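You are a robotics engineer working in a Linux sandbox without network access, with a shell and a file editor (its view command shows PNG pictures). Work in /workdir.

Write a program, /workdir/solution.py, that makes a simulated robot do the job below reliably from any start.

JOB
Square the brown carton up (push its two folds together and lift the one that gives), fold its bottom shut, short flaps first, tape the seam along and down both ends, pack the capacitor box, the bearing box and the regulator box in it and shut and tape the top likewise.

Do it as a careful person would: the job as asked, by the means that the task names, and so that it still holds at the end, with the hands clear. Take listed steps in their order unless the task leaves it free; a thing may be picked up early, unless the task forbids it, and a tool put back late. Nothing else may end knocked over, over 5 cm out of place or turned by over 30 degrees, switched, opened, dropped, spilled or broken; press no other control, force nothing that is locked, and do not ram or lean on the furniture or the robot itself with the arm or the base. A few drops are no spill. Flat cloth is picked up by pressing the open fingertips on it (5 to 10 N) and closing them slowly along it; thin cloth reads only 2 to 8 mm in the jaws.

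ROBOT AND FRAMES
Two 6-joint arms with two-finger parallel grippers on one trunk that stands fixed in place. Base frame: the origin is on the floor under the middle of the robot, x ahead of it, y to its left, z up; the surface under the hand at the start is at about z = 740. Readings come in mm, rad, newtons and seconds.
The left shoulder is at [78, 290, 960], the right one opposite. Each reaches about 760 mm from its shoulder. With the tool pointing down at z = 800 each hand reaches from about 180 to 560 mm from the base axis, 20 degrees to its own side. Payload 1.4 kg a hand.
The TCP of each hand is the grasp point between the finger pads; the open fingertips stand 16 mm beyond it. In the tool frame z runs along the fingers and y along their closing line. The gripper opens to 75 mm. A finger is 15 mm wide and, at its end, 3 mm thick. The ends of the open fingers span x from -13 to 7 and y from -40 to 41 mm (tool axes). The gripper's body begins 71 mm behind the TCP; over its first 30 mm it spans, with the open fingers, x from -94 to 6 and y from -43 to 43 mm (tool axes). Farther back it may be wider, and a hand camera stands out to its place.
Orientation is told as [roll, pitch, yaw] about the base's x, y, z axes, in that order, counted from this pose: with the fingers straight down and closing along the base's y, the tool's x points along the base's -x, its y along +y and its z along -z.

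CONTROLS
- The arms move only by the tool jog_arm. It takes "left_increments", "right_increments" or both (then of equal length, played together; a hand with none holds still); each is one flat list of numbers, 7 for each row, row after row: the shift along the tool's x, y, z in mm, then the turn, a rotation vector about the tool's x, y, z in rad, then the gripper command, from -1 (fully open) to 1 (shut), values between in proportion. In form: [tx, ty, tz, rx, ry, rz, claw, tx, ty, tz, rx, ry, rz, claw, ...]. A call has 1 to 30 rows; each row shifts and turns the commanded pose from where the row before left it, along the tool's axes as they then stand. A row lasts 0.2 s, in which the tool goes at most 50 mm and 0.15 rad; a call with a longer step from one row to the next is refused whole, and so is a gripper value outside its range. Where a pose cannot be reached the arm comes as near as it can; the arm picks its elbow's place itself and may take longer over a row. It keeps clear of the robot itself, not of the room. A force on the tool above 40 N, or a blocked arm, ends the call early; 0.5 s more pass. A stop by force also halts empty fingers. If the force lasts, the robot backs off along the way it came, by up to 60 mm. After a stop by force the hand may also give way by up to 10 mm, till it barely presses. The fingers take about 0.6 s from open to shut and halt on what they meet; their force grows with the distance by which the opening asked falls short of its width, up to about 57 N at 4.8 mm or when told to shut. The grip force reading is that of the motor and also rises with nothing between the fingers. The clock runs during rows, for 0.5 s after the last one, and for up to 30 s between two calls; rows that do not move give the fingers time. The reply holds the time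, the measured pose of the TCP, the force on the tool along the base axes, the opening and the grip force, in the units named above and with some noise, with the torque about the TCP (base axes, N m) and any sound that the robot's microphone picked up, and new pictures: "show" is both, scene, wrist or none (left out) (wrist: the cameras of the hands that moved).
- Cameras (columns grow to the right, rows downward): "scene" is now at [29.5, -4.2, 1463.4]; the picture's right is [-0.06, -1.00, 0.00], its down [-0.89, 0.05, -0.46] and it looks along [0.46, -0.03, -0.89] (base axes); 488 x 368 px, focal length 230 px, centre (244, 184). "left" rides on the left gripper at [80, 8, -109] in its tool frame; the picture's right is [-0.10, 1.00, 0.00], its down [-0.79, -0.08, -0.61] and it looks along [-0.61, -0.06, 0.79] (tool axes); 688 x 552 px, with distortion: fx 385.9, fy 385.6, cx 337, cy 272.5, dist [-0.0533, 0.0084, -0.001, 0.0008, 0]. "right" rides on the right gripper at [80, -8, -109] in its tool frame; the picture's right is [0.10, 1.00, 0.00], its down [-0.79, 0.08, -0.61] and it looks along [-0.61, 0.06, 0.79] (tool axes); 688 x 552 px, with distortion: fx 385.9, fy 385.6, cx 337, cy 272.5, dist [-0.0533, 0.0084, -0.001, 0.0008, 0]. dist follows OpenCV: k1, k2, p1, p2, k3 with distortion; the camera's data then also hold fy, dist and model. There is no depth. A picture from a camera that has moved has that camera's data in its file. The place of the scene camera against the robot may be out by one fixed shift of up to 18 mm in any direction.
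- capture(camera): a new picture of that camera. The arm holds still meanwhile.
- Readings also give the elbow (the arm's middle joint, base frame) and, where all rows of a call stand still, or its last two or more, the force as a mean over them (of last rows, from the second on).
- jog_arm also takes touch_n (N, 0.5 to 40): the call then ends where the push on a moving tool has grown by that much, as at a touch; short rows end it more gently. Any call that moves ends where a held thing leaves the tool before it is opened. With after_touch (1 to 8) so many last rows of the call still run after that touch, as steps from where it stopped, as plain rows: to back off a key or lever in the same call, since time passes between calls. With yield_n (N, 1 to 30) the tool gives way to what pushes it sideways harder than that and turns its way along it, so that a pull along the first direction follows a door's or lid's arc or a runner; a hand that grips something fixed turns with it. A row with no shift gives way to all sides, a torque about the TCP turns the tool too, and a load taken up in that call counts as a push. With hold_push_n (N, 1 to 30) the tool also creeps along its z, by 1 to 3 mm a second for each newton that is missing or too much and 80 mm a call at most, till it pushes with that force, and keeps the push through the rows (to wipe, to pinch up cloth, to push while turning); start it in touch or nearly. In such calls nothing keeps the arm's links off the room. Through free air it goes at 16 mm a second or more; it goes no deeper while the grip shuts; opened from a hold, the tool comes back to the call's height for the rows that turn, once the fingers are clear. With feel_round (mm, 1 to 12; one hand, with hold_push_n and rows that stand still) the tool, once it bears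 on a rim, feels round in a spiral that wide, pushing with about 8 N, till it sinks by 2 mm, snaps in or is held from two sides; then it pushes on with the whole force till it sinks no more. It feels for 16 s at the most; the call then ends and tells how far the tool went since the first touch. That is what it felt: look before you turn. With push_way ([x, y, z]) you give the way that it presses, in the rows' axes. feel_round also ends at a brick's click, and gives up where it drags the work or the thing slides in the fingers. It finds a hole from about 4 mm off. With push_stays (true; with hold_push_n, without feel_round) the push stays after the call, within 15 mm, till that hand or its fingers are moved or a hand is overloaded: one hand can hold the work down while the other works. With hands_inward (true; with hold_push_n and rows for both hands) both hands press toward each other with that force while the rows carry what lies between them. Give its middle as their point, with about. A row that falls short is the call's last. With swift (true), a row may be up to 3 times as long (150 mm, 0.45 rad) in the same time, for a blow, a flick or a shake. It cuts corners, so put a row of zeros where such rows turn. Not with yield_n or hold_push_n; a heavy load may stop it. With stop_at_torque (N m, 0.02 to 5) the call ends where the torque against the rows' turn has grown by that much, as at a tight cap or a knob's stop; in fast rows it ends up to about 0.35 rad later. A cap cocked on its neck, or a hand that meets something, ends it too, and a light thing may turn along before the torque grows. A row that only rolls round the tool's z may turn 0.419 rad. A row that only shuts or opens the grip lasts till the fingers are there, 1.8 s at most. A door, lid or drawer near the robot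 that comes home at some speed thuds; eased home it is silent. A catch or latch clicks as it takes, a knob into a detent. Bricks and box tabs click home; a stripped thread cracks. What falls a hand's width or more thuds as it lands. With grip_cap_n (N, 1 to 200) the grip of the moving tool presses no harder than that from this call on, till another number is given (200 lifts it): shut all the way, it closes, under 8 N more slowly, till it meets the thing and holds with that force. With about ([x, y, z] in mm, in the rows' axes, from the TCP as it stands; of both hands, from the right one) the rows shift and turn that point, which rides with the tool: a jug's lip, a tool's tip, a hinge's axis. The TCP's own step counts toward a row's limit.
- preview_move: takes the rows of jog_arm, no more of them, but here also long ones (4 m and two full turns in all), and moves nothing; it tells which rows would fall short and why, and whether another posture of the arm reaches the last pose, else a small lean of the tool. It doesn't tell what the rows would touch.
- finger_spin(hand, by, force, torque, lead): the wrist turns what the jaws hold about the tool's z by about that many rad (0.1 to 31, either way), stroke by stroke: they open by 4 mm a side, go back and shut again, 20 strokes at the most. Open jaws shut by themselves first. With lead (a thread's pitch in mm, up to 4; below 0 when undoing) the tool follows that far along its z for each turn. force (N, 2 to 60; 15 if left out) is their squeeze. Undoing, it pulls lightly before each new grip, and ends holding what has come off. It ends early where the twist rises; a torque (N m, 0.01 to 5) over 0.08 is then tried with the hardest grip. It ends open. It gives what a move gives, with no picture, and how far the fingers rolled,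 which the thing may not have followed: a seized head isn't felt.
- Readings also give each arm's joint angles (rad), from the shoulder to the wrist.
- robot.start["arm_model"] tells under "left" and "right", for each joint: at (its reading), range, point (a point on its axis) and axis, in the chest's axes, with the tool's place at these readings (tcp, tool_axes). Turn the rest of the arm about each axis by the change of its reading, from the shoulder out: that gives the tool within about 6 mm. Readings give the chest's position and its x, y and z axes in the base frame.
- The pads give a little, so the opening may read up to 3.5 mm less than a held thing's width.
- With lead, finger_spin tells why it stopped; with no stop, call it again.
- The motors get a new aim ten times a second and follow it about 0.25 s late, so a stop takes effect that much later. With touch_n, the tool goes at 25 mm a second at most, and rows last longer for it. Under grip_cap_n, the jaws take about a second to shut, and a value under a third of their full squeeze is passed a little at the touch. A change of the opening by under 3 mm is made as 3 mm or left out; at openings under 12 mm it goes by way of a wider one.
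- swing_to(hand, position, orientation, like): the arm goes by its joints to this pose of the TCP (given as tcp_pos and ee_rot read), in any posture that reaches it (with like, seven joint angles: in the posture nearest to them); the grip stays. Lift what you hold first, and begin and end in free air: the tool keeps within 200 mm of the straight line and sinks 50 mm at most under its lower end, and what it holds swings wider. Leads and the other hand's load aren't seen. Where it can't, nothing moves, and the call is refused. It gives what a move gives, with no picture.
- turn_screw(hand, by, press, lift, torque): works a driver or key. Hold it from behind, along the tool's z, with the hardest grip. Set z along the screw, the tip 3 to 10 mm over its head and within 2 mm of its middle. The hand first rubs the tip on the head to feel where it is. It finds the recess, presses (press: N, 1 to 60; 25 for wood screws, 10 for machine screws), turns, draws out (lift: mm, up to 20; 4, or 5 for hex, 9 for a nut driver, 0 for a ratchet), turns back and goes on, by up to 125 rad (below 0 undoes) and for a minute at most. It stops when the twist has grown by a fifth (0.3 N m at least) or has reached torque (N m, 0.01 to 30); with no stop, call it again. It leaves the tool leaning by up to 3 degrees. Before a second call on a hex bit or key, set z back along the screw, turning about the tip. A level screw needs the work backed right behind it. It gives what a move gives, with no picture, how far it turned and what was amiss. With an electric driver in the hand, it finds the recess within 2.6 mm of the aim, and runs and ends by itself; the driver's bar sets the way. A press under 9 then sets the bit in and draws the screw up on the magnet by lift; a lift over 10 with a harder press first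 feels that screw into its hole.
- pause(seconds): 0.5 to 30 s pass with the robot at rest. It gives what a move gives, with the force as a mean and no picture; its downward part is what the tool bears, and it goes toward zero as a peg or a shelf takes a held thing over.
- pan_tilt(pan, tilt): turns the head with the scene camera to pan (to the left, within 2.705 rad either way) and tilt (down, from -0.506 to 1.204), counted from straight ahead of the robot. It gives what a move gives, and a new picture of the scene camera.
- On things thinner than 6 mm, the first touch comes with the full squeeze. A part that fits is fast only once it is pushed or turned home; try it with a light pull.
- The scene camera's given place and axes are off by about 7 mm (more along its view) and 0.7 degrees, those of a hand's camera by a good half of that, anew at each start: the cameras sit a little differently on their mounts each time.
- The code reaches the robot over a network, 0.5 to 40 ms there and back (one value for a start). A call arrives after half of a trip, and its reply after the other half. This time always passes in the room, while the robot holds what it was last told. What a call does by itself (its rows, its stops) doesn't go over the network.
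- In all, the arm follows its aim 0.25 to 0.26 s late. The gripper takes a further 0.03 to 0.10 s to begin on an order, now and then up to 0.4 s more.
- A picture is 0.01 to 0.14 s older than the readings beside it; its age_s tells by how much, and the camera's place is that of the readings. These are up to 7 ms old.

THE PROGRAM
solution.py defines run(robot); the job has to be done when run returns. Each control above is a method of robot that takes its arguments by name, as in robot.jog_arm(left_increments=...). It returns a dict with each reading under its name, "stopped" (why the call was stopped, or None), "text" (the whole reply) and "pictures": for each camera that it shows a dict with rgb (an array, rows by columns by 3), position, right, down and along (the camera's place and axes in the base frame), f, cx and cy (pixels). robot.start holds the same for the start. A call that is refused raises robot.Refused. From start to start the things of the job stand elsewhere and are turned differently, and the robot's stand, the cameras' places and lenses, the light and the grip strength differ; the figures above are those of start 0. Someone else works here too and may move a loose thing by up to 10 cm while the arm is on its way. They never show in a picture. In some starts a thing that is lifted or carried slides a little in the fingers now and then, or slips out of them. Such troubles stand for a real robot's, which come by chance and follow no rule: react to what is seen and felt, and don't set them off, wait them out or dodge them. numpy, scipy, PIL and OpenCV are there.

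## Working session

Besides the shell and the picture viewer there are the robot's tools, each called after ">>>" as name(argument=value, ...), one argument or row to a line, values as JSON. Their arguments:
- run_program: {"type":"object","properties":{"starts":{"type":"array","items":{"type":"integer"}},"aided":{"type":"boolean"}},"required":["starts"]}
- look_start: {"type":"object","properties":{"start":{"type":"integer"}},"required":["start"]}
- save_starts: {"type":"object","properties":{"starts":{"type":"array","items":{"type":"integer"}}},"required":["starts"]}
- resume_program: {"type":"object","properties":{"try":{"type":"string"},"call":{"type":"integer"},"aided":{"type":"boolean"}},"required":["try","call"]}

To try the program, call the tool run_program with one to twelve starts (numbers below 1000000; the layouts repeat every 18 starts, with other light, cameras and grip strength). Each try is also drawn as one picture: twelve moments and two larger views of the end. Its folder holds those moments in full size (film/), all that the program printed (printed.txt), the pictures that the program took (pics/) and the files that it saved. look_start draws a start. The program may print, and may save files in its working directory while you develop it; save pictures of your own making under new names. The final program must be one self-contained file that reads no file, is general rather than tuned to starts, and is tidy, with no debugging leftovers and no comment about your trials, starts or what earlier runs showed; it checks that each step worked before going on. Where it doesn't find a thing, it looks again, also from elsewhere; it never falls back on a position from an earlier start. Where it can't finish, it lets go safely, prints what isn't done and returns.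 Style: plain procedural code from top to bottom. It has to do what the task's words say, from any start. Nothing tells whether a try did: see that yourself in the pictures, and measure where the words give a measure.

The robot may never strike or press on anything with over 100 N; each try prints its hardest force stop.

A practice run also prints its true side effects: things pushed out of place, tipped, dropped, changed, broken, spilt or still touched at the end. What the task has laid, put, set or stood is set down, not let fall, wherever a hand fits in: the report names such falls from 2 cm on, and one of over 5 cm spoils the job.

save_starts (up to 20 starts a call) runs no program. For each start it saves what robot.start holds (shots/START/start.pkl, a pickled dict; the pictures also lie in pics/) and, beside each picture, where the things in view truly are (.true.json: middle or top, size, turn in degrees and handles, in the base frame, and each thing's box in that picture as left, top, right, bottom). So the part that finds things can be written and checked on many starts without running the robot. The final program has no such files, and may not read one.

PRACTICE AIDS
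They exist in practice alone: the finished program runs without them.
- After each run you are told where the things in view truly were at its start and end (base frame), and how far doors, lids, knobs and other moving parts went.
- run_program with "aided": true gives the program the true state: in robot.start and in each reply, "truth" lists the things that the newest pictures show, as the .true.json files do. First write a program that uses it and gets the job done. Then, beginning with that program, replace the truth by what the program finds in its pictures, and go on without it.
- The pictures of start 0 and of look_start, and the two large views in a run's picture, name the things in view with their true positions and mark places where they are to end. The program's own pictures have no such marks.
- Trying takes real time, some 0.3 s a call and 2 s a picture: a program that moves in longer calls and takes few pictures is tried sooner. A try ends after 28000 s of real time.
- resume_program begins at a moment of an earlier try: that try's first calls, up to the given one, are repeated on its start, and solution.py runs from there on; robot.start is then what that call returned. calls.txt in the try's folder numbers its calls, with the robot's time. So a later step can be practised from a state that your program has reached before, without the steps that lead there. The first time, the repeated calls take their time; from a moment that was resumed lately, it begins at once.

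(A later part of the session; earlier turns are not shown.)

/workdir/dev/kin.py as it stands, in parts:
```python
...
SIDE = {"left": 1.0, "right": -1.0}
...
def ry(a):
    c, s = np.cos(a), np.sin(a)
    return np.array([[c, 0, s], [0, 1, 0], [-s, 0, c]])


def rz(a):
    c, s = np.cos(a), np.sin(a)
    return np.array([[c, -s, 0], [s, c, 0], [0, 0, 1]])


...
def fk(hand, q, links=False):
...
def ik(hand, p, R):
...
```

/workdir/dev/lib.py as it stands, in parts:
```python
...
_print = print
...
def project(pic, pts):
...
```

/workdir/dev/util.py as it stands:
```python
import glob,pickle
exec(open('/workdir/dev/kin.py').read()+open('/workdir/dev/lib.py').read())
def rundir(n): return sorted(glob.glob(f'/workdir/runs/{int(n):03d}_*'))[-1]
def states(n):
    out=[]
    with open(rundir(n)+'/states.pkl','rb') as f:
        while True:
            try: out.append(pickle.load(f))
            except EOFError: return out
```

View /workdir/pics/s.png

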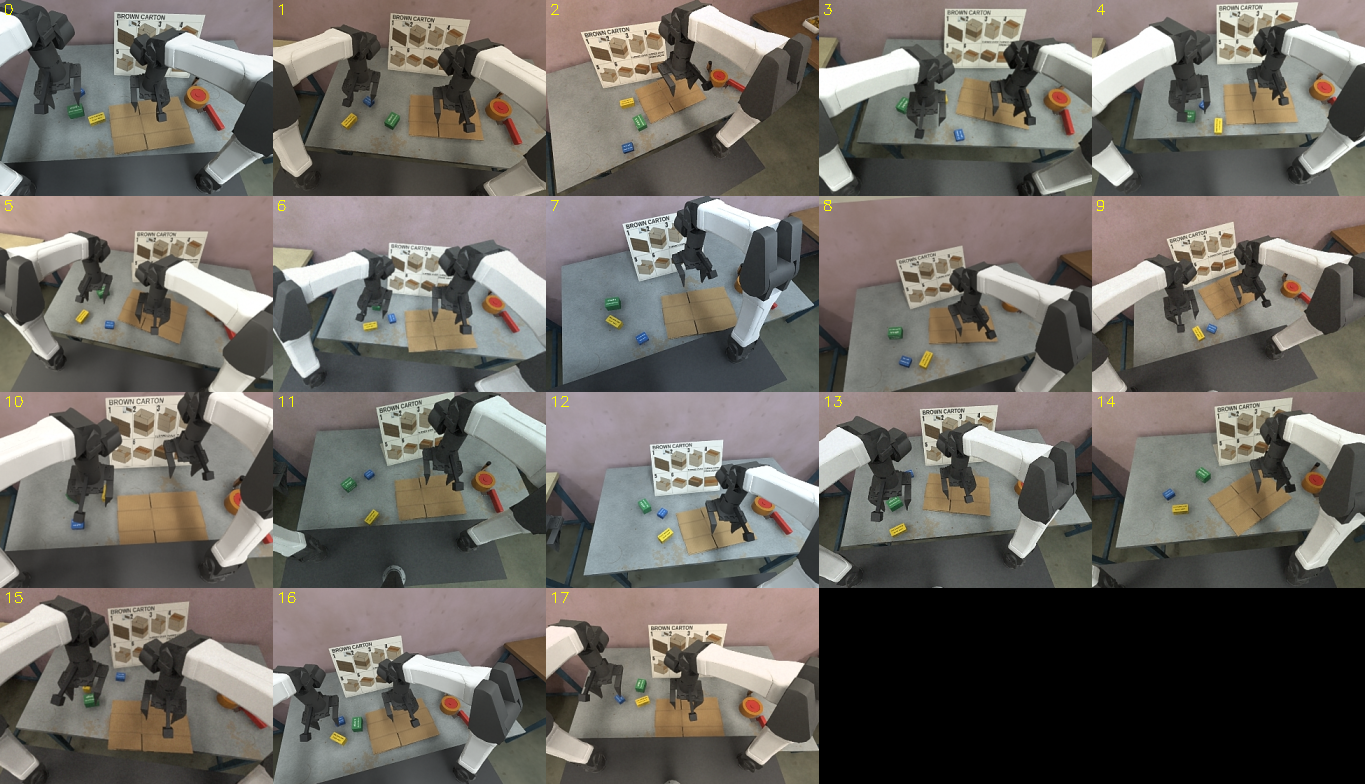

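```bash
cd /workdir/dev; cat > coll.py <<'E'


def arm_spheres(hand, q, gap=0.0):
    s = SIDE[hand]
    p, R, (p1, p2, p3, p4) = fk(hand, q, True)
    R3 = rz(-s * q[0]) @ ry(q[1] + q[2] - np.pi / 2); R4 = R3 @ ry(q[3])
    out = []
    def seg(name, a, b, r, n):
        for t in np.linspace(0, 1, n): out.append((name, *(a + (b - a) * t), r))
    seg('upper', p1, p2, 42, 7); seg('elbow', p2, p2 + R3 @ [50, 0, 55], 48, 3); seg('fore', p2 + R3 @ [50, 0, 60], p3, 38, 6)
    seg('wrist', p3, p4, 33, 3); seg('wrist', p4, p4 + R4 @ [0, 0, 60], 33, 3)
    T = lambda *v: p + R @ np.array(v, float)
    seg('motor', p4, T(-44, 0, -105), 31, 3)
    for y in (-28, 0, 28): seg('body', T(-79, y, -86), T(-9, y, -86), 16, 4)
    seg('boom', T(0, 8 * s, -115), T(85, 8 * s, -115), 6, 7); seg('cam', T(86, 8 * s, -117), T(86, 8 * s, -117), 16, 1)
    for f in (-1, 1):
        for t in np.linspace(0, 1, 9):
            r = 2 + 11 * t
            seg('tip' if t < .3 else 'finger', T(7 - r - 15 * t, f * (gap / 2 + r), 14 - 75 * t), T(-13 + r - 65 * t, f * (gap / 2 + r), 14 - 75 * t), r, 4)
    return np.array([o[1:] for o in out]), [o[0] for o in out]


def gun_spheres(o, G):
    pts = [(x, -17, 0, 17) for x in range(-140, -30, 20)] + [(33 + 30 * np.cos(a), 7.5 + 30 * np.sin(a), 0, 29) for a in np.arange(0, 6.2, .785)] + [(141.5, -50.5, z, 12) for z in (-17, 0, 17)] + [(100, -25, z, 14) for z in (-15, 15)]
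    pts = np.array(pts, float)
    return np.c_[o + pts[:, :3] @ G.T, pts[:, 3]], ['gun'] * len(pts)


def gap_between(A, B):
    d = np.linalg.norm(A[0][:, None, :3] - B[0][None, :, :3], axis=2) - A[0][:, None, 3] - B[0][None, :, 3]
    i, j = np.unravel_index(d.argmin(), d.shape)
    return d[i, j], A[1][i], B[1][j]
E
cat > t1.py <<'E'
exec(open('util.py').read()+open('coll.py').read())
ims=[]
for n,ks in ((45,(98,)),(37,(200,))):
  for k,name,s,cam in states(n):
    if k in ks:
        im=cv2.resize(cv2.imread(f'{rundir(n)}/c{k:04d}_scene.png'),None,fx=3,fy=3,interpolation=cv2.INTER_CUBIC); pic=cam['scene']; m=np.zeros(im.shape[:2],np.uint8)
        for h in SIDE:
            A=arm_spheres(h,np.delete(s['r'][h+'_joint angles'],2),s['r'][h+'_finger_gap'])[0]
            for a in A:
                dirs=np.random.randn(60,3); dirs/=np.linalg.norm(dirs,axis=1)[:,None]
                cv2.fillConvexPoly(m,cv2.convexHull((project(pic,a[:3]+dirs*a[3])*3).astype(np.int32)),1)
        cv2.drawContours(im,cv2.findContours(m,cv2.RETR_LIST,cv2.CHAIN_APPROX_NONE)[0],-1,(0,255,0),1)
        ims.append(im[150:720,100:1400])
cv2.imwrite('../pics/s.png',cv2.resize(np.vstack(ims),None,fx=.8,fy=.8,interpolation=cv2.INTER_AREA))
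for n,ks in ((43,(241,256)),(48,(83,)),(46,(81,82,57))):
  for k,name,s,cam in states(n):
    if k in ks: _print(n,k,gap_between(*[arm_spheres(h,ik(h,*s['aim'][h])[0],s['r'][h+'_finger_gap']) for h in SIDE]),gap_between(*[arm_spheres(h,np.delete(s['r'][h+'_joint angles'],2),s['r'][h+'_finger_gap']) for h in SIDE]))
E
python3 t1.py
```

```text
43 241 (np.float64(24.368347449588413), 'fore', 'tip') (np.float64(36.114877244519676), 'fore', 'finger')
43 256 (np.float64(21.117159328029004), 'fore', 'finger') (np.float64(33.70768366390169), 'fore', 'finger')
48 83 (np.float64(16.250445150660006), 'body', 'finger') (np.float64(13.428024183023872), 'body', 'finger')
46 57 (np.float64(23.522036292945607), 'finger', 'body') (np.float64(16.24360272885447), 'finger', 'body')
46 81 (np.float64(15.781180038983464), 'body', 'finger') (np.float64(16.61323609440015), 'body', 'finger')
46 82 (np.float64(24.173213671182104), 'body', 'finger') (np.float64(20.143590139229246), 'wrist', 'body')
```

View /workdir/pics/s.png

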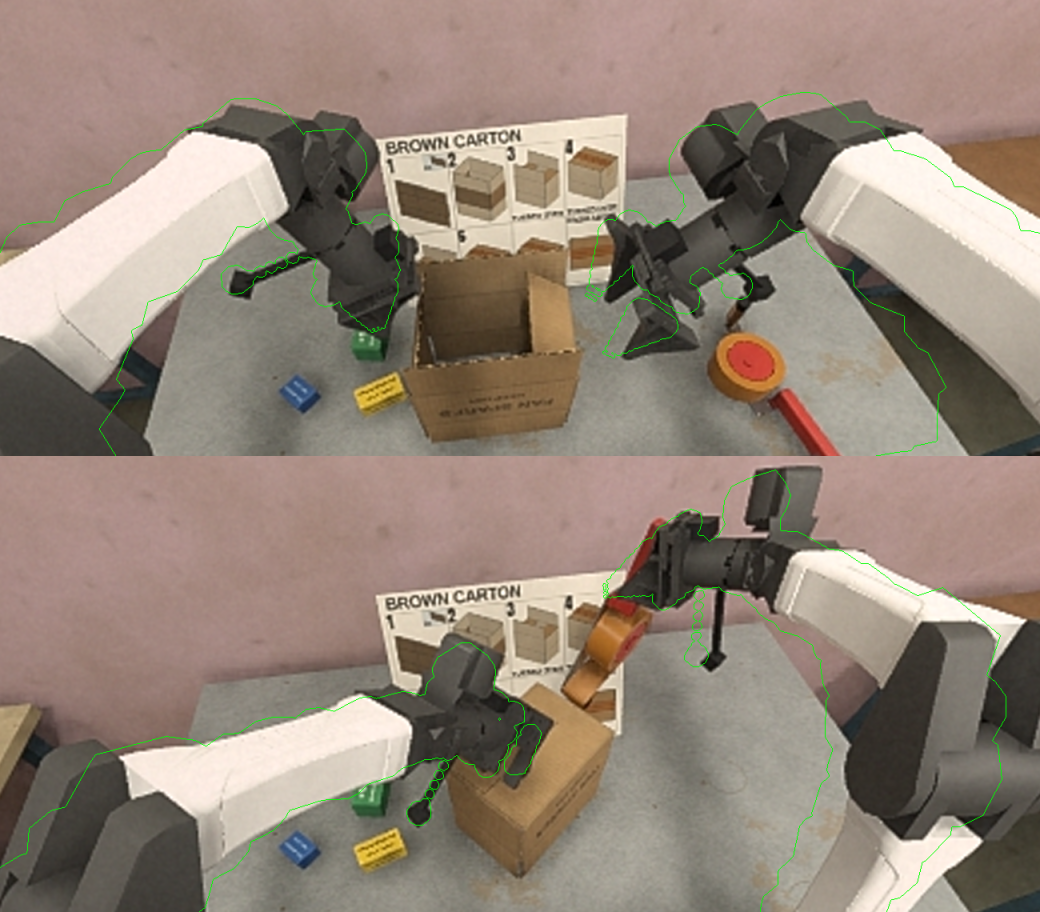

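```bash
cd /workdir; ls dev; wc -l dev/*.py
```

```text
coll.py
dry.py
e1.py
e10.py
e11.py
e12.py
e13.py
e14.py
e15.py
e16.py
e17.py
e18.py
e19.py
e2.py
e20.py
e21.py
e22.py
e23.py
e24.py
e25.py
e3.py
e4.py
e5.py
e6.py
e7.py
e8.py
e9.py
kin.py
lib.py
lib0.py
mk
s1.py
sheet.py
steps.py
t1.py
util.py
   32 dev/coll.py
   20 dev/dry.py
   33 dev/e1.py
   15 dev/e10.py
   16 dev/e11.py
   10 dev/e12.py
   19 dev/e13.py
   25 dev/e14.py
   26 dev/e15.py
   15 dev/e16.py
   22 dev/e17.py
   14 dev/e18.py
   10 dev/e19.py
   23 dev/e2.py
    9 dev/e20.py
    6 dev/e21.py
    8 dev/e22.py
   12 dev/e23.py
    8 dev/e24.py
    9 dev/e25.py
   22 dev/e3.py
   20 dev/e4.py
   17 dev/e5.py
   22 dev/e6.py
    4 dev/e7.py
   21 dev/e8.py
   23 dev/e9.py
   78 dev/kin.py
  264 dev/lib.py
   14 dev/lib0.py
   24 dev/s1.py
   24 dev/sheet.py
  164 dev/steps.py
   17 dev/t1.py
    9 dev/util.py
 1055 total
```

```bash
cd /workdir/dev; cat kin.py; cat lib.py
```

```text
import numpy as np
from scipy.spatial.transform import Rotation

DOWN = np.diag([-1.0, 1.0, -1.0])
SIDE = {"left": 1.0, "right": -1.0}
JOINT_LOW = np.array([-2.583, -1.535, 0.035, -1.535, 0.035, -2.059])
JOINT_HIGH = np.array([3.019, 2.059, 3.054, 1.535, 3.106, 2.059])


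def rot(axis, angle):
    axis = np.asarray(axis, float)
    return Rotation.from_rotvec(axis / np.linalg.norm(axis) * angle).as_matrix()


def rx(a):
    c, s = np.cos(a), np.sin(a)
    return np.array([[1, 0, 0], [0, c, -s], [0, s, c]])


def ry(a):
    c, s = np.cos(a), np.sin(a)
    return np.array([[c, 0, s], [0, 1, 0], [-s, 0, c]])


def rz(a):
    c, s = np.cos(a), np.sin(a)
    return np.array([[c, -s, 0], [s, c, 0], [0, 0, 1]])


FWD = np.array([[0, 0, 1.0], [0, 1, 0], [-1, 0, 0]])


def fk(hand, q, links=False):
    s = SIDE[hand]
    R = rz(-s * q[0])
    p1 = np.array([60, 300 * s, 960.0]) + R @ [20, 0, 0]
    R = R @ ry(q[1])
    p2 = p1 + R @ [0, 0, 264]
    R = R @ ry(q[2] - np.pi / 2)
    p3 = p2 + R @ [245, 0, 60]
    R = R @ ry(q[3])
    p4 = p3 + R @ [74, 0, 0]
    R = R @ rz(s * (q[4] - np.pi / 2)) @ rx(-s * q[5])
    p = p4 + R @ [166.3, 0, -44]
    if links:
        return p, R @ FWD, np.array([p1, p2, p3, p4])
    return p, R @ FWD


def ik(hand, p, R):
    s = SIDE[hand]
    w = np.asarray(p, float) - R @ [44, 0, 166.3] - [60, 300 * s, 960]
    az = np.arctan2(w[1], w[0])
    M = rz(-az) @ R @ FWD.T
    yaw = np.arcsin(np.clip(M[1, 0], -1, 1))
    pitch = np.arctan2(-M[2, 0], M[0, 0])
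    roll = np.arctan2(-M[1, 2], M[1, 1])
    r = np.hypot(w[0], w[1]) - 20 - 74 * np.cos(pitch)
    h = w[2] + 74 * np.sin(pitch)
    d = np.hypot(r, h)
    a, b = 264.0, np.hypot(245, 60)
    c = (d * d - a * a - b * b) / (2 * a * b)
    bend = np.arccos(np.clip(c, -1, 1))
    q2 = np.arctan2(r, h) - np.arctan2(b * np.sin(bend), a + b * np.cos(bend))
    q3 = bend + np.arctan2(60, 245)
    q = np.array([-s * az, q2, q3, pitch - q2 - q3 + np.pi / 2, np.pi / 2 + s * yaw, -s * roll])
    margin = min((q - JOINT_LOW).min(), (JOINT_HIGH - q).min(), (a + b - d) / 100)
    return q, margin


def jacobian(hand, q):
    p, R = fk(hand, q)
    J = np.zeros((6, 6))
    for i in range(6):
        p2, R2 = fk(hand, q + 1e-5 * np.eye(6)[i])
        W = R2 @ R.T
        J[:, i] = np.r_[(p2 - p) / 1000, W[2, 1], W[0, 2], W[1, 0]] / 1e-5
    return J

import pickle, time, os, cv2
np.set_printoptions(precision=2, suppress=True, linewidth=200)
D = np.radians
TABLE = 740.0
X, Y, Z = np.eye(3)
S = {"aim": {}, "claw": {"left": -1.0, "right": -1.0}, "n": 0, "truth": {}}
ROBOT = []


def V(*a):
    return np.array(a, float)


def unit(v):
    return np.asarray(v, float) / np.linalg.norm(v)


def rotvec(R):
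    return Rotation.from_matrix(R).as_rotvec()


def turn(v):
    return Rotation.from_rotvec(v).as_matrix()


def axes(z, x):
    z = unit(z)
    x = unit(np.asarray(x, float) - z * (z @ x))
    return np.column_stack([x, np.cross(z, x), z])


def pose(h):
    e = S["r"][h + "_ee_rot"]
    return np.array(S["r"][h + "_tcp_pos"], float), rz(e[2]) @ ry(e[1]) @ rx(e[0]) @ DOWN


def force(h):
    return np.array(S["r"][h + "_ft_force"])


def joints(h):
    return np.delete(S["r"][h + "_joint angles"], 2)


def call(name, ends=None, **kw):
    r = getattr(ROBOT[0], name)(**kw)
    S["n"] += 1
    if "out of reach" in r["text"]:
        r["stopped"] = "reach"
    S["r"] = {**S["r"], **{k: v for k, v in r.items() if k != "pictures"}}
    if "truth" in r:
        S["truth"] = {t["name"].replace("brown carton ", ""): t for t in r["truth"]}
        if any(k.endswith("wall") for k in S["truth"]):
            S["theta"] = D(wall())
    if r.get("pictures"):
        for c, p in r["pictures"].items():
            cv2.imwrite(f"c{S['n']:04d}_{c}.png", p["rgb"][:, :, ::-1])
    S["lastname"] = name
    for h in ends or ():
        S["aim"][h] = pose(h) if r["stopped"] else ends[h]
    with open("states.pkl", "ab") as f:
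        pickle.dump((S["n"], name, S, {c: {k: v for k, v in p.items() if k != 'rgb'} for c, p in (r.get("pictures") or {}).items()}), f)
    return r


def begin(robot, run=None, n=None):
    ROBOT[:] = [robot]
    if run:
        with open(f"/workdir/runs/{run}/states.pkl", "rb") as f:
            while True:
                k, _, s, _ = pickle.load(f)
                if k == n:
                    S.update(s)
                    return
    S["r"] = {k: v for k, v in robot.start.items() if k not in ("pictures", "arm_model")}
    S["truth"] = {t["name"].replace("brown carton ", ""): t for t in robot.start.get("truth", [])}
    for h in SIDE:
        S["aim"][h] = pose(h)


def move(left=None, right=None, step=40.0, spin=0.13, claw=None, **kw):
    paths = {h: (w if isinstance(w, list) else [w]) for h, w in (("left", left), ("right", right)) if w is not None}
    for h in paths:
        if claw is not None:
            S["claw"][h] = claw
    rows = {h: [] for h in paths}
    ends = {h: [] for h in paths}
    at = {h: S["aim"][h] for h in paths}
    for i in range(max(len(w) for w in paths.values())):
        to = {h: w[min(i, len(w) - 1)] for h, w in paths.items()}
        n = max(1, *(int(np.ceil(max(np.linalg.norm(to[h][0] - at[h][0]) / step, np.linalg.norm(rotvec(at[h][1].T @ to[h][1])) / spin))) for h in paths))
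        for h in paths:
            p, R = at[h]
            dp, dr = (to[h][0] - p) / n, rotvec(R.T @ to[h][1]) / n
            for _ in range(n):
                rows[h].append([*(R.T @ dp), *dr, S["claw"][h]])
                p, R = p + dp, R @ turn(dr)
                ends[h].append((p, R))
            at[h] = (p, R)
    for h in paths:
        m = min(ends[h], key=lambda e: ik(h, *e)[1])
        if ik(h, *m)[1] < 0.01:
            raise RuntimeError(f"reach {h} {m[0]} {ik(h, *m)}")
    total = len(next(iter(rows.values())))
    for i in range(0, total, 30):
        r = call("jog_arm", **{h + "_increments": [float(x) for row in rows[h][i:i + 30] for x in row] for h in paths}, ends={h: ends[h][i:i + 30][-1] for h in paths}, **kw)
        std = ('tcp_pos', 'ee_rot', '_ft_', 'finger_', 'joint angles', 'elbow', 'chest', 'head', 'time', 'joints allow', 'pictures', 'stops so far', 'mean force')
        extra = [l for l in r["text"].split("\n") if not any(s in l.split(':')[0] for s in std)]
        if extra:
            print("  ##", S["n"], extra)
        if r["stopped"]:
            return r["stopped"]


def grip(h, claw, **kw):
    move(**{h: S["aim"][h]}, claw=claw, **kw)
    return S["r"][h + "_finger_gap"]


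def tell(*hands, tag=""):
    for h in hands:
        p, R = pose(h)
        print(S["n"], tag, h[0], p, "lag", p - S["aim"][h][0], np.degrees(rotvec(R @ S["aim"][h][1].T)).round(1), "F", force(h), "gap", S["r"][h + "_finger_gap"])


def snap(*cams):
    out = [call("capture", camera=c)["pictures"][c] for c in cams or ("scene",)]
    return out[0]


def angles(tag=""):
    T = S["truth"]
    c = T.get("inside")
    print(S["n"], tag, "t", S["r"]["time"], " ".join("".join(w[0] for w in k.split()) + f"={t['now']:.0f}" for k, t in T.items() if "now" in t), c and (c["top"], c["yaw"]))


PARK = {h: (V(230, 520 * s, 980), rz(s * D(50)) @ DOWN) for h, s in SIDE.items()}


def joint_path(h, a, b, n=None):
    qa, (qb, m) = ik(h, *a)[0], ik(h, *b)
    if m < 0.01:
        raise RuntimeError(f"reach {h} {b[0]} {qb} {m}")
    return [fk(h, qa + (qb - qa) * t) for t in np.linspace(0, 1, n + 1)[1:]]


def travel(left=None, right=None, step=40.0, spin=0.13, **kw):
    goal = {h: g for h, g in (("left", left), ("right", right)) if g is not None}
    n = 1
    for h, g in goal.items():
        w = [S["aim"][h]] + joint_path(h, S["aim"][h], g, 12)
        n = max(n, *(int(12.3 * max(np.linalg.norm(b[0] - a[0]) / step, np.linalg.norm(rotvec(a[1].T @ b[1])) / spin)) + 1 for a, b in zip(w, w[1:])))
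    return move(**{h: joint_path(h, S["aim"][h], g, n) for h, g in goal.items()}, step=step, spin=spin, **kw)


TIP = V(0, 0, 16)


def P(p, R, z=None):
    p = np.array(p, float)
    if z is not None:
        p[2] = z
    return p - R @ TIP, R


LOG = open("log.txt", "a", buffering=1) if "/runs/" in os.getcwd() else None
_print = print
def print(*a):
    _print(*a, file=LOG)

STIFF = V(80, 80, 80, 10, 10, 10)


def loaded(h, pR, F, at=TIP, M=(0, 0, 0)):
    p, R = pR
    q = ik(h, p, R)[0]
    return fk(h, q + jacobian(h, q).T @ np.r_[F, np.cross(R @ at, F) / 1000 + M] / STIFF)


def tip(h):
    p, R = pose(h)
    return p + R @ TIP


def quiet():
    call("pan_tilt", pan=2.5, tilt=-0.4)


def wall():
    T = S["truth"]
    for k in ("left wall", "right wall"):
        if k in T:
            return T[k]["now"]
    return 180 - T.get("back wall", {"now": 180})["now"]


def guarded(f):
    def run(robot):
        try:
            f(robot)
        except Exception:
            import traceback
            print(traceback.format_exc()[-900:])
    return run


def project(pic, pts):
    c = (np.asarray(pts, float) - pic["position"]) @ np.column_stack([pic["right"], pic["down"], pic["along"]])
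    x, y = c[..., 0] / c[..., 2], c[..., 1] / c[..., 2]
    k1, k2, p1, p2, k3 = pic.get("dist", np.zeros(5))
    r = x * x + y * y
    g = 1 + r * (k1 + r * (k2 + r * k3))
    x, y = x * g + 2 * p1 * x * y + p2 * (r + 2 * x * x), y * g + p1 * (r + 2 * y * y) + 2 * p2 * x * y
    return np.stack([pic["cx"] + pic["f"] * x, pic["cy"] + pic.get("fy", pic["f"]) * y], -1)


def walls(theta):
    """carton frame x: left->right, y: bottom->top, z: front->back. name: middle on the inner face, along, outward, half length, half height"""
    d = V(np.cos(theta), 0, np.sin(theta))
    n = V(np.sin(theta), 0, -np.cos(theta))
    return {"front": (-75 * d, X, -Z, 110, 50.3), "back": (75 * d, X, Z, 110, 50.3), "left": (-110 * X, d, -n, 75, 46.8), "right": (110 * X, d, n, 75, 46.8)}


def true_carton(T=None):
    T = T or S["truth"]
    th = None
    for k in ("left wall", "right wall", "back wall"):
        if k in T:
            th = D(T[k]["now"] if k != "back wall" else 180 - T[k]["now"])
    if th is None:
        th = S.get("theta", np.pi / 2)
    S["theta"] = th
    A, B = [], []
    for k, (m, a, n, hl, hh) in walls(th).items():
        t = T.get("brown carton" if k == "front" else k + " wall")
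        if t:
            A.append(m + 1.75 * n); B.append(t["centre"])
            if "axis" in t:
                A.append(m + 1.75 * n - 100 * Y); B.append(V(*t["centre"]) + 100 * V(*t["axis"]))
        for e, s in (("top", 1), ("bottom", -1)):
            t = T.get(f"{k} {e} flap")
            if t:
                p = m + 1.75 * n + s * hh * Y
                A.append(p); B.append(t["pivot"])
                A.append(p + 100 * np.cross(s * Y, -n)); B.append(V(*t["pivot"]) + 100 * V(*t["axis"]))
                A.append(p + 38.4 * (s * Y * np.cos(D(t["now"])) - n * np.sin(D(t["now"])))); B.append(t["centre"])
    if len(A) < 3:
        return None
    A, B = np.array(A), np.array(B, float)
    R = Rotation.align_vectors(B - B.mean(0), A - A.mean(0))[0].as_matrix()
    return B.mean(0) - R @ A.mean(0), R, th


def angles(tag=""):
    T = S["truth"]
    c = true_carton()
    print(S["n"], tag, f"w={wall():.0f}", " ".join(sorted("".join(w[0] for w in k.split()[1::-1]) + f"={t['now']:.0f}" for k, t in T.items() if "flap" in k and abs(t['now']) > 1.5)), *((c[0].round(), 'u', c[1][:, 0], 'v', c[1][:, 1]) if c else ()))


def see(tag="", *cams):
    snap(*cams)
    angles(tag)
    return true_carton()
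```

```bash
cd /workdir/dev; cat steps.py; cat coll.py; cat mk
```

```text
def lean(u, t):
    return axes(-Z * np.cos(D(t)) + u * np.sin(D(t)), np.cross(u, Z))


def square(goal=V(430, -60, 740)):
    travel((V(330, 200, 900), DOWN), (V(380, -250, 900), DOWN), claw=1)
    T = S['truth']
    u = rz(D(T['inside']['yaw'])) @ X; c = V(*T['inside']['top']) + 45 * np.cross(Z, u)
    L = c - 110 * u; Rf = c + 260 * u
    travel(P(L - 15 * u, lean(u, 20), 810), P(Rf + 15 * u, lean(u, 0), 810))
    move(P(L - 15 * u, lean(u, 20), 734), P(Rf + 15 * u, lean(u, 0), 736), step=20)
    move(P(L + 3 * u, lean(u, 20), 734), P(Rf - 12 * u, lean(u, 0), 738), step=10)
    ws = []
    for t in np.linspace(0, 1, 6):
        ut = unit(u * (1 - t) - Y * t); ct = c * (1 - t) + goal * t
        ws.append((loaded('left', P(ct - 110 * ut, lean(ut, 20), 738), 6 * ut), loaded('right', P(ct + 260 * ut, lean(ut, 0), 740), -6 * ut)))
    move([w[0] for w in ws], [w[1] for w in ws], step=15)
    u = -Y
    a, b = tip('left'), tip('right')
    angles('slid'); print(a, b)
    for F, th, tl in ((8, 2, 20), (12, 14, 20), (25, 14, 20), (15, 18, 20), (10, 25, 25), (6, 35, 30), (4, 45, 40), (3, 60, 50), (2, 75, 62), (3, 90, 62), (3, 105, 62), (3, 120, 62), (3, 132, 62), (0, 110, 62), (0, 90, 62), (0, 70, 55), (0, 50, 40)):
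        q = b + 150 * u * (np.cos(D(th)) - 1) + 150 * Z * (np.sin(D(th)) - np.sin(D(2)))
        st = move(loaded('left', P(a, lean(u, tl)), F * u - 4 * Z), loaded('right', P(q, lean(u, -min(max(th - 20, 0) * .25, 15))), F * unit(a - q)), step=10, spin=.06)
        if th in (18, 90, 120, 132): print(F, th, tip('left'), tip('right'), force('left'), force('right'), wall())
    move(P(a - 40 * u + 60 * Z, lean(u, 30)), P(q + 40 * u + 100 * Z, lean(u, 0)))
    return see('squared')


def stand(goal=V(380, -60, 740)):
    c, C, th = true_carton()
    u, v, w = C.T
    m = walls(th)['back'][0] + V(0, -100, 1.75)
    g = c + C @ m
    R = axes(v * np.cos(D(15)) - Z * np.sin(D(15)), u)
    travel(PARK['left'], (g - 70 * v + 60 * Z, R), claw=-1)
    move(right=[(g - 60 * v + 15 * Z, R), (g, R)], step=20); tell('right')
    grip('right', 1); see('pinched'); snap('right')
    G = goal + 127 * Z + rot(-u, D(90)) @ C @ m
    for t in (.33, .66, 1):
        move(right=(g + (G - g) * t + 25 * Z * np.sin(t * 2.2) + 30 * Z * np.sin(t * np.pi), rot(-u, D(78) * t) @ R), step=20, spin=.08); angles()
    move(right=(G, S['aim']['right'][1]), step=8); see(); tell('right')
    grip('right', -1); move(right=(G + V(-30, 0, 80), rot(-u, D(60)) @ R)); return see('stood')


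def hinge(name, end='bottom', cc=None):
    c, C, th = cc or true_carton()
    m, a, n, hl, hh = walls(th)[name]
    s = 1 if end == 'top' else -1
    return c + C @ (m + 1.75 * n + s * hh * Y), C @ a, C @ n, s * C[:, 1]


ROLLER = V(141.5, -50.5, 0)


def gunpose(roller, s, lam):
    gx = -Z * np.cos(D(lam)) - s * np.sin(D(lam)); gy = -s * np.cos(D(lam)) + Z * np.sin(D(lam))
    G = np.column_stack([gx, gy, np.cross(gx, gy)]); o = roller - G @ ROLLER
    return o + G @ S['grasp'][0], G @ S['grasp'][1]


def take_gun(gam=0, gx=-45, off=18):
    t = S['truth']['red tape gun']; G = rz(D(t['yaw'])); o = V(*t['centre'])
    S['grasp'] = g, Rg = V(gx, -17, -8), axes(-Z * np.cos(D(gam)) + X * np.sin(D(gam)), X)
    p, R = o + G @ g, rz(D(off)) @ G @ Rg
    S['gunhome'] = p, R
    travel(right=(p + 120 * Z, R), claw=-1); move(right=(p, R), step=20); tell('right')
    grip('right', 1); tell('right'); print(S['truth']['red tape gun'])
    move(right=(p + 150 * Z, R), step=20); call('pause', seconds=1); tell('right'); print(S['r']['right_ft_torque'], S['truth']['red tape gun'])


def gun(tag=''):
    t = S['truth'].get('red tape gun'); p, R = pose('right'); G = R @ S['grasp'][1].T; o = p - G @ S['grasp'][0]
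    print(S['n'], tag, 'roller', (o + G @ ROLLER).round(), 'F', force('right'), 'gap', S['r']['right_finger_gap'], t and ((G.T @ (t['centre'] - o)).round().tolist(), (G.T @ (t['handles'][0] - o)).round().tolist()))


def within(hand, point, R, need=0.15):
    out = np.cross(unit((point - V(60, 300 * SIDE[hand], 0)) * V(1, 1, 0)), Z)
    for a in sorted(range(-60, 61, 2), key=abs):
        pR = P(point, rot(out, D(a)) @ R)
        if ik(hand, *pR)[1] > need:
            return pR
    raise RuntimeError(f'reach {hand} {point}')


def gunaim(roller, s, lam, F=(0, 0, 0)):
    p, R = gunpose(roller, s, lam); G = R @ S['grasp'][1].T
    M = np.cross(G @ (V(10, -10, -3) - S['grasp'][0]), 5.5 * Z) / 1000 + np.cross(roller - p, F) / 1000
    return loaded('right', (p, R), 5.5 * Z + F, V(0, 0, 0), M)


def servo(goals, most=12, gain=1.0, rounds=1, tol=2.5, step=10, **kw):
    push = S.setdefault('push', {h: np.zeros(3) for h in SIDE})
    for _ in range(rounds):
        st = move(**{h: loaded(h, g, push[h]) for h, g in goals.items()}, step=step, **kw)
        worst = 0
        for h, (p, R) in goals.items():
            e = p + R @ TIP - tip(h)
            J = jacobian(h, joints(h))[:3]
            push[h] = push[h] + gain * np.linalg.solve(J / STIFF @ J.T, e / 1000)
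            push[h] *= min(1, most / np.linalg.norm(push[h]))
            worst = max(worst, np.linalg.norm(e))
        if worst < tol or st:
            break
    return worst


def go(d, z, lam, Fu, Fz, step=10):
    top, u, c = S['seam']
    st = move(right=gunaim(top + d * u + z * Z, -u, lam, Fu * u + Fz * Z), step=step)
    p, R = pose('right'); G = R @ S['grasp'][1].T; r = p + G @ (ROLLER - S['grasp'][0]); B = np.array([u, np.cross(Z, u), Z])
    T = S['truth']
    print(S['n'], (d, z, lam, Fu, Fz), (B @ (r - top)).round(), (B @ (force('right') + 5.5 * Z)).round(1), 'lam %.0f' % np.degrees(np.arctan2(G[:, 0] @ u, -G[2, 0])), (B @ G[:, 2])[::2], (B @ (true_carton()[0] - c)).round(), [round(T[k]['now']) for k in ('front bottom flap', 'back bottom flap') if k in T])


def true_grasp():
    t = S['truth']['red tape gun']; p, R = pose('right'); G = R @ S['grasp'][1].T
    a, b = unit(G @ V(93.5, 17, 0)), unit(V(*t['centre']) - t['handles'][0])
    if a @ b < .9: return
    G = turn(np.cross(a, b)) @ G
    S['grasp'] = G.T @ (p - t['centre']), G.T @ R
    print('grasp', S['grasp'][0], S['grasp'][1][:, 2])


def short_flap(holder, pusher, g0, a, home, deepest):
    """g0: middle of the near long flap's hinge, a: along it toward the pusher"""
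    RL = axes(-Z + a, -a)
    g = g0 - 20 * a + 42 * Z
    travel(**{holder: P(g + 70 * Z - 40 * a, RL)}, claw=-1); move(**{holder: [P(g + 65 * Z, RL), P(g, RL)]}, step=20); print('gap', grip(holder, 1))
    a = -SIDE[holder] * Y; G = P(home - 20 * a + 42 * Z, axes(-Z + a, -a))
    move(**{holder: G}, step=15); move(**{holder: loaded(holder, G, -4 * Z)}); angles('held')
    def pt(al, r=62):
        h = tip(holder) + 132 * a + 72 * X; h[2] = g0[2] - 3.5
        b = D(max(al, 0)); t = D(np.interp(al, [10, 110], [45, 0]))
        nn, rr = a * np.cos(b) + Z * np.sin(b), Z * np.cos(b) - a * np.sin(b)
        return P(h + r * (Z * np.cos(b) - a * np.sin(D(al))) + 4 * nn, axes(-Z * np.cos(t) - a * np.sin(t), a)), nn, rr, h
    p, R = pt(-60)[0]; travel(**{pusher: (p + 30 * a + 10 * Z, R)}, claw=-.6)
    move(**{pusher: pt(-10)[0]}, step=10)
    al, F, Fr = -5, 1.5, 0
    for i in range(20):
        to = min(al + 10, deepest + 3); p = pt(to)[0]; _, nn, rr, h = pt(al)
        S['claw'][pusher] = float(np.interp(to, [50, 90], [-.6, .6]))
        move(**{pusher: loaded(pusher, p, -F * nn + Fr * rr), holder: loaded(holder, G, .8 * F * nn * V(1, 1, 0) - 4 * Z)}, step=10)
        d = tip(pusher) - 4 * nn - pt(to)[3]; now = np.degrees(np.arctan2(-d @ a, d[2])); r = np.hypot(d @ a, d[2])
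        angles('F %.1f %.1f al %.0f r %.0f s %.0f' % (F, Fr, now, r, d[0]))
        F = np.clip(F + (al + 15 - now) * .1, 0, 10); al = now; Fr = np.clip(.7 * Fr + .15 * (62 - r), -3, 3)
        if al > deepest - 3: break
    move(**{pusher: [pt(x)[0] for x in np.linspace(al, 60, 4)] + [(pt(60)[0][0] + 40 * Z + 60 * a, pt(60)[0][1])], holder: loaded(holder, G, -2 * Z)}, step=15); angles('out')
    grip(holder, -1); move(**{holder: [(G[0] + 65 * Z, G[1]), (G[0] + 65 * Z - 120 * a, G[1])]}); angles('free')


def long_flap(name, goal=None, tag=False):
    cc = true_carton(); h, a, n, up = hinge(name, cc=cc)
    def pt(al, depth=24, r=55):
        d = Z * np.cos(D(al)) - n * np.sin(D(al))
        return P(h + (depth - 110) * a + r * d, axes(a - .35 * d, -d))
    travel(pt(0, -30, 100), claw=-.2); move([pt(0, -30, 60), pt(0)], step=15); angles('at'); print(grip('left', 1))
    if goal is not None:
        Q = rz(D(goal[2]) - np.arctan2(a[1], a[0])); h = V(*goal[:2], cc[0][2]) + Q @ (h - cc[0]); a = Q @ a; n = Q @ n
        move(loaded('left', pt(0), -Z), step=15, spin=.08); angles('moved')
    for al in (0, 10, 20, 35, 50, 65, 78):
        p, R = pt(al); move(loaded('left', (p, R), -7 * Z, R.T @ (h - 30 * a - p), min(al / 40, .35) * np.cross(n, Z)), step=10); angles(al)
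    move([pt(65), pt(43)], step=10); grip('left', .2); move(pt(43, -30)); angles('out')


def arm_spheres(hand, q, gap=0.0):
    s = SIDE[hand]
    p, R, (p1, p2, p3, p4) = fk(hand, q, True)
    R3 = rz(-s * q[0]) @ ry(q[1] + q[2] - np.pi / 2); R4 = R3 @ ry(q[3])
    out = []
    def seg(name, a, b, r, n):
        for t in np.linspace(0, 1, n): out.append((name, *(a + (b - a) * t), r))
    seg('upper', p1, p2, 42, 7); seg('elbow', p2, p2 + R3 @ [50, 0, 55], 48, 3); seg('fore', p2 + R3 @ [50, 0, 60], p3, 38, 6)
    seg('wrist', p3, p4, 33, 3); seg('wrist', p4, p4 + R4 @ [0, 0, 60], 33, 3)
    T = lambda *v: p + R @ np.array(v, float)
    seg('motor', p4, T(-44, 0, -105), 31, 3)
    for y in (-28, 0, 28): seg('body', T(-79, y, -86), T(-9, y, -86), 16, 4)
    seg('boom', T(0, 8 * s, -115), T(85, 8 * s, -115), 6, 7); seg('cam', T(86, 8 * s, -117), T(86, 8 * s, -117), 16, 1)
    for f in (-1, 1):
        for t in np.linspace(0, 1, 9):
            r = 2 + 11 * t
            seg('tip' if t < .3 else 'finger', T(7 - r - 15 * t, f * (gap / 2 + r), 14 - 75 * t), T(-13 + r - 65 * t, f * (gap / 2 + r), 14 - 75 * t), r, 4)
    return np.array([o[1:] for o in out]), [o[0] for o in out]


def gun_spheres(o, G):
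    pts = [(x, -17, 0, 17) for x in range(-140, -30, 20)] + [(33 + 30 * np.cos(a), 7.5 + 30 * np.sin(a), 0, 29) for a in np.arange(0, 6.2, .785)] + [(141.5, -50.5, z, 12) for z in (-17, 0, 17)] + [(100, -25, z, 14) for z in (-15, 15)]
    pts = np.array(pts, float)
    return np.c_[o + pts[:, :3] @ G.T, pts[:, 3]], ['gun'] * len(pts)


def gap_between(A, B):
    d = np.linalg.norm(A[0][:, None, :3] - B[0][None, :, :3], axis=2) - A[0][:, None, 3] - B[0][None, :, 3]
    i, j = np.unravel_index(d.argmin(), d.shape)
    return d[i, j], A[1][i], B[1][j]
#!/bin/bash
cd /workdir/dev; (cat kin.py lib.py "$@"; echo "run=guarded(run)") > ../solution.py; python3 -m py_compile ../solution.py
python3 dry.py
```

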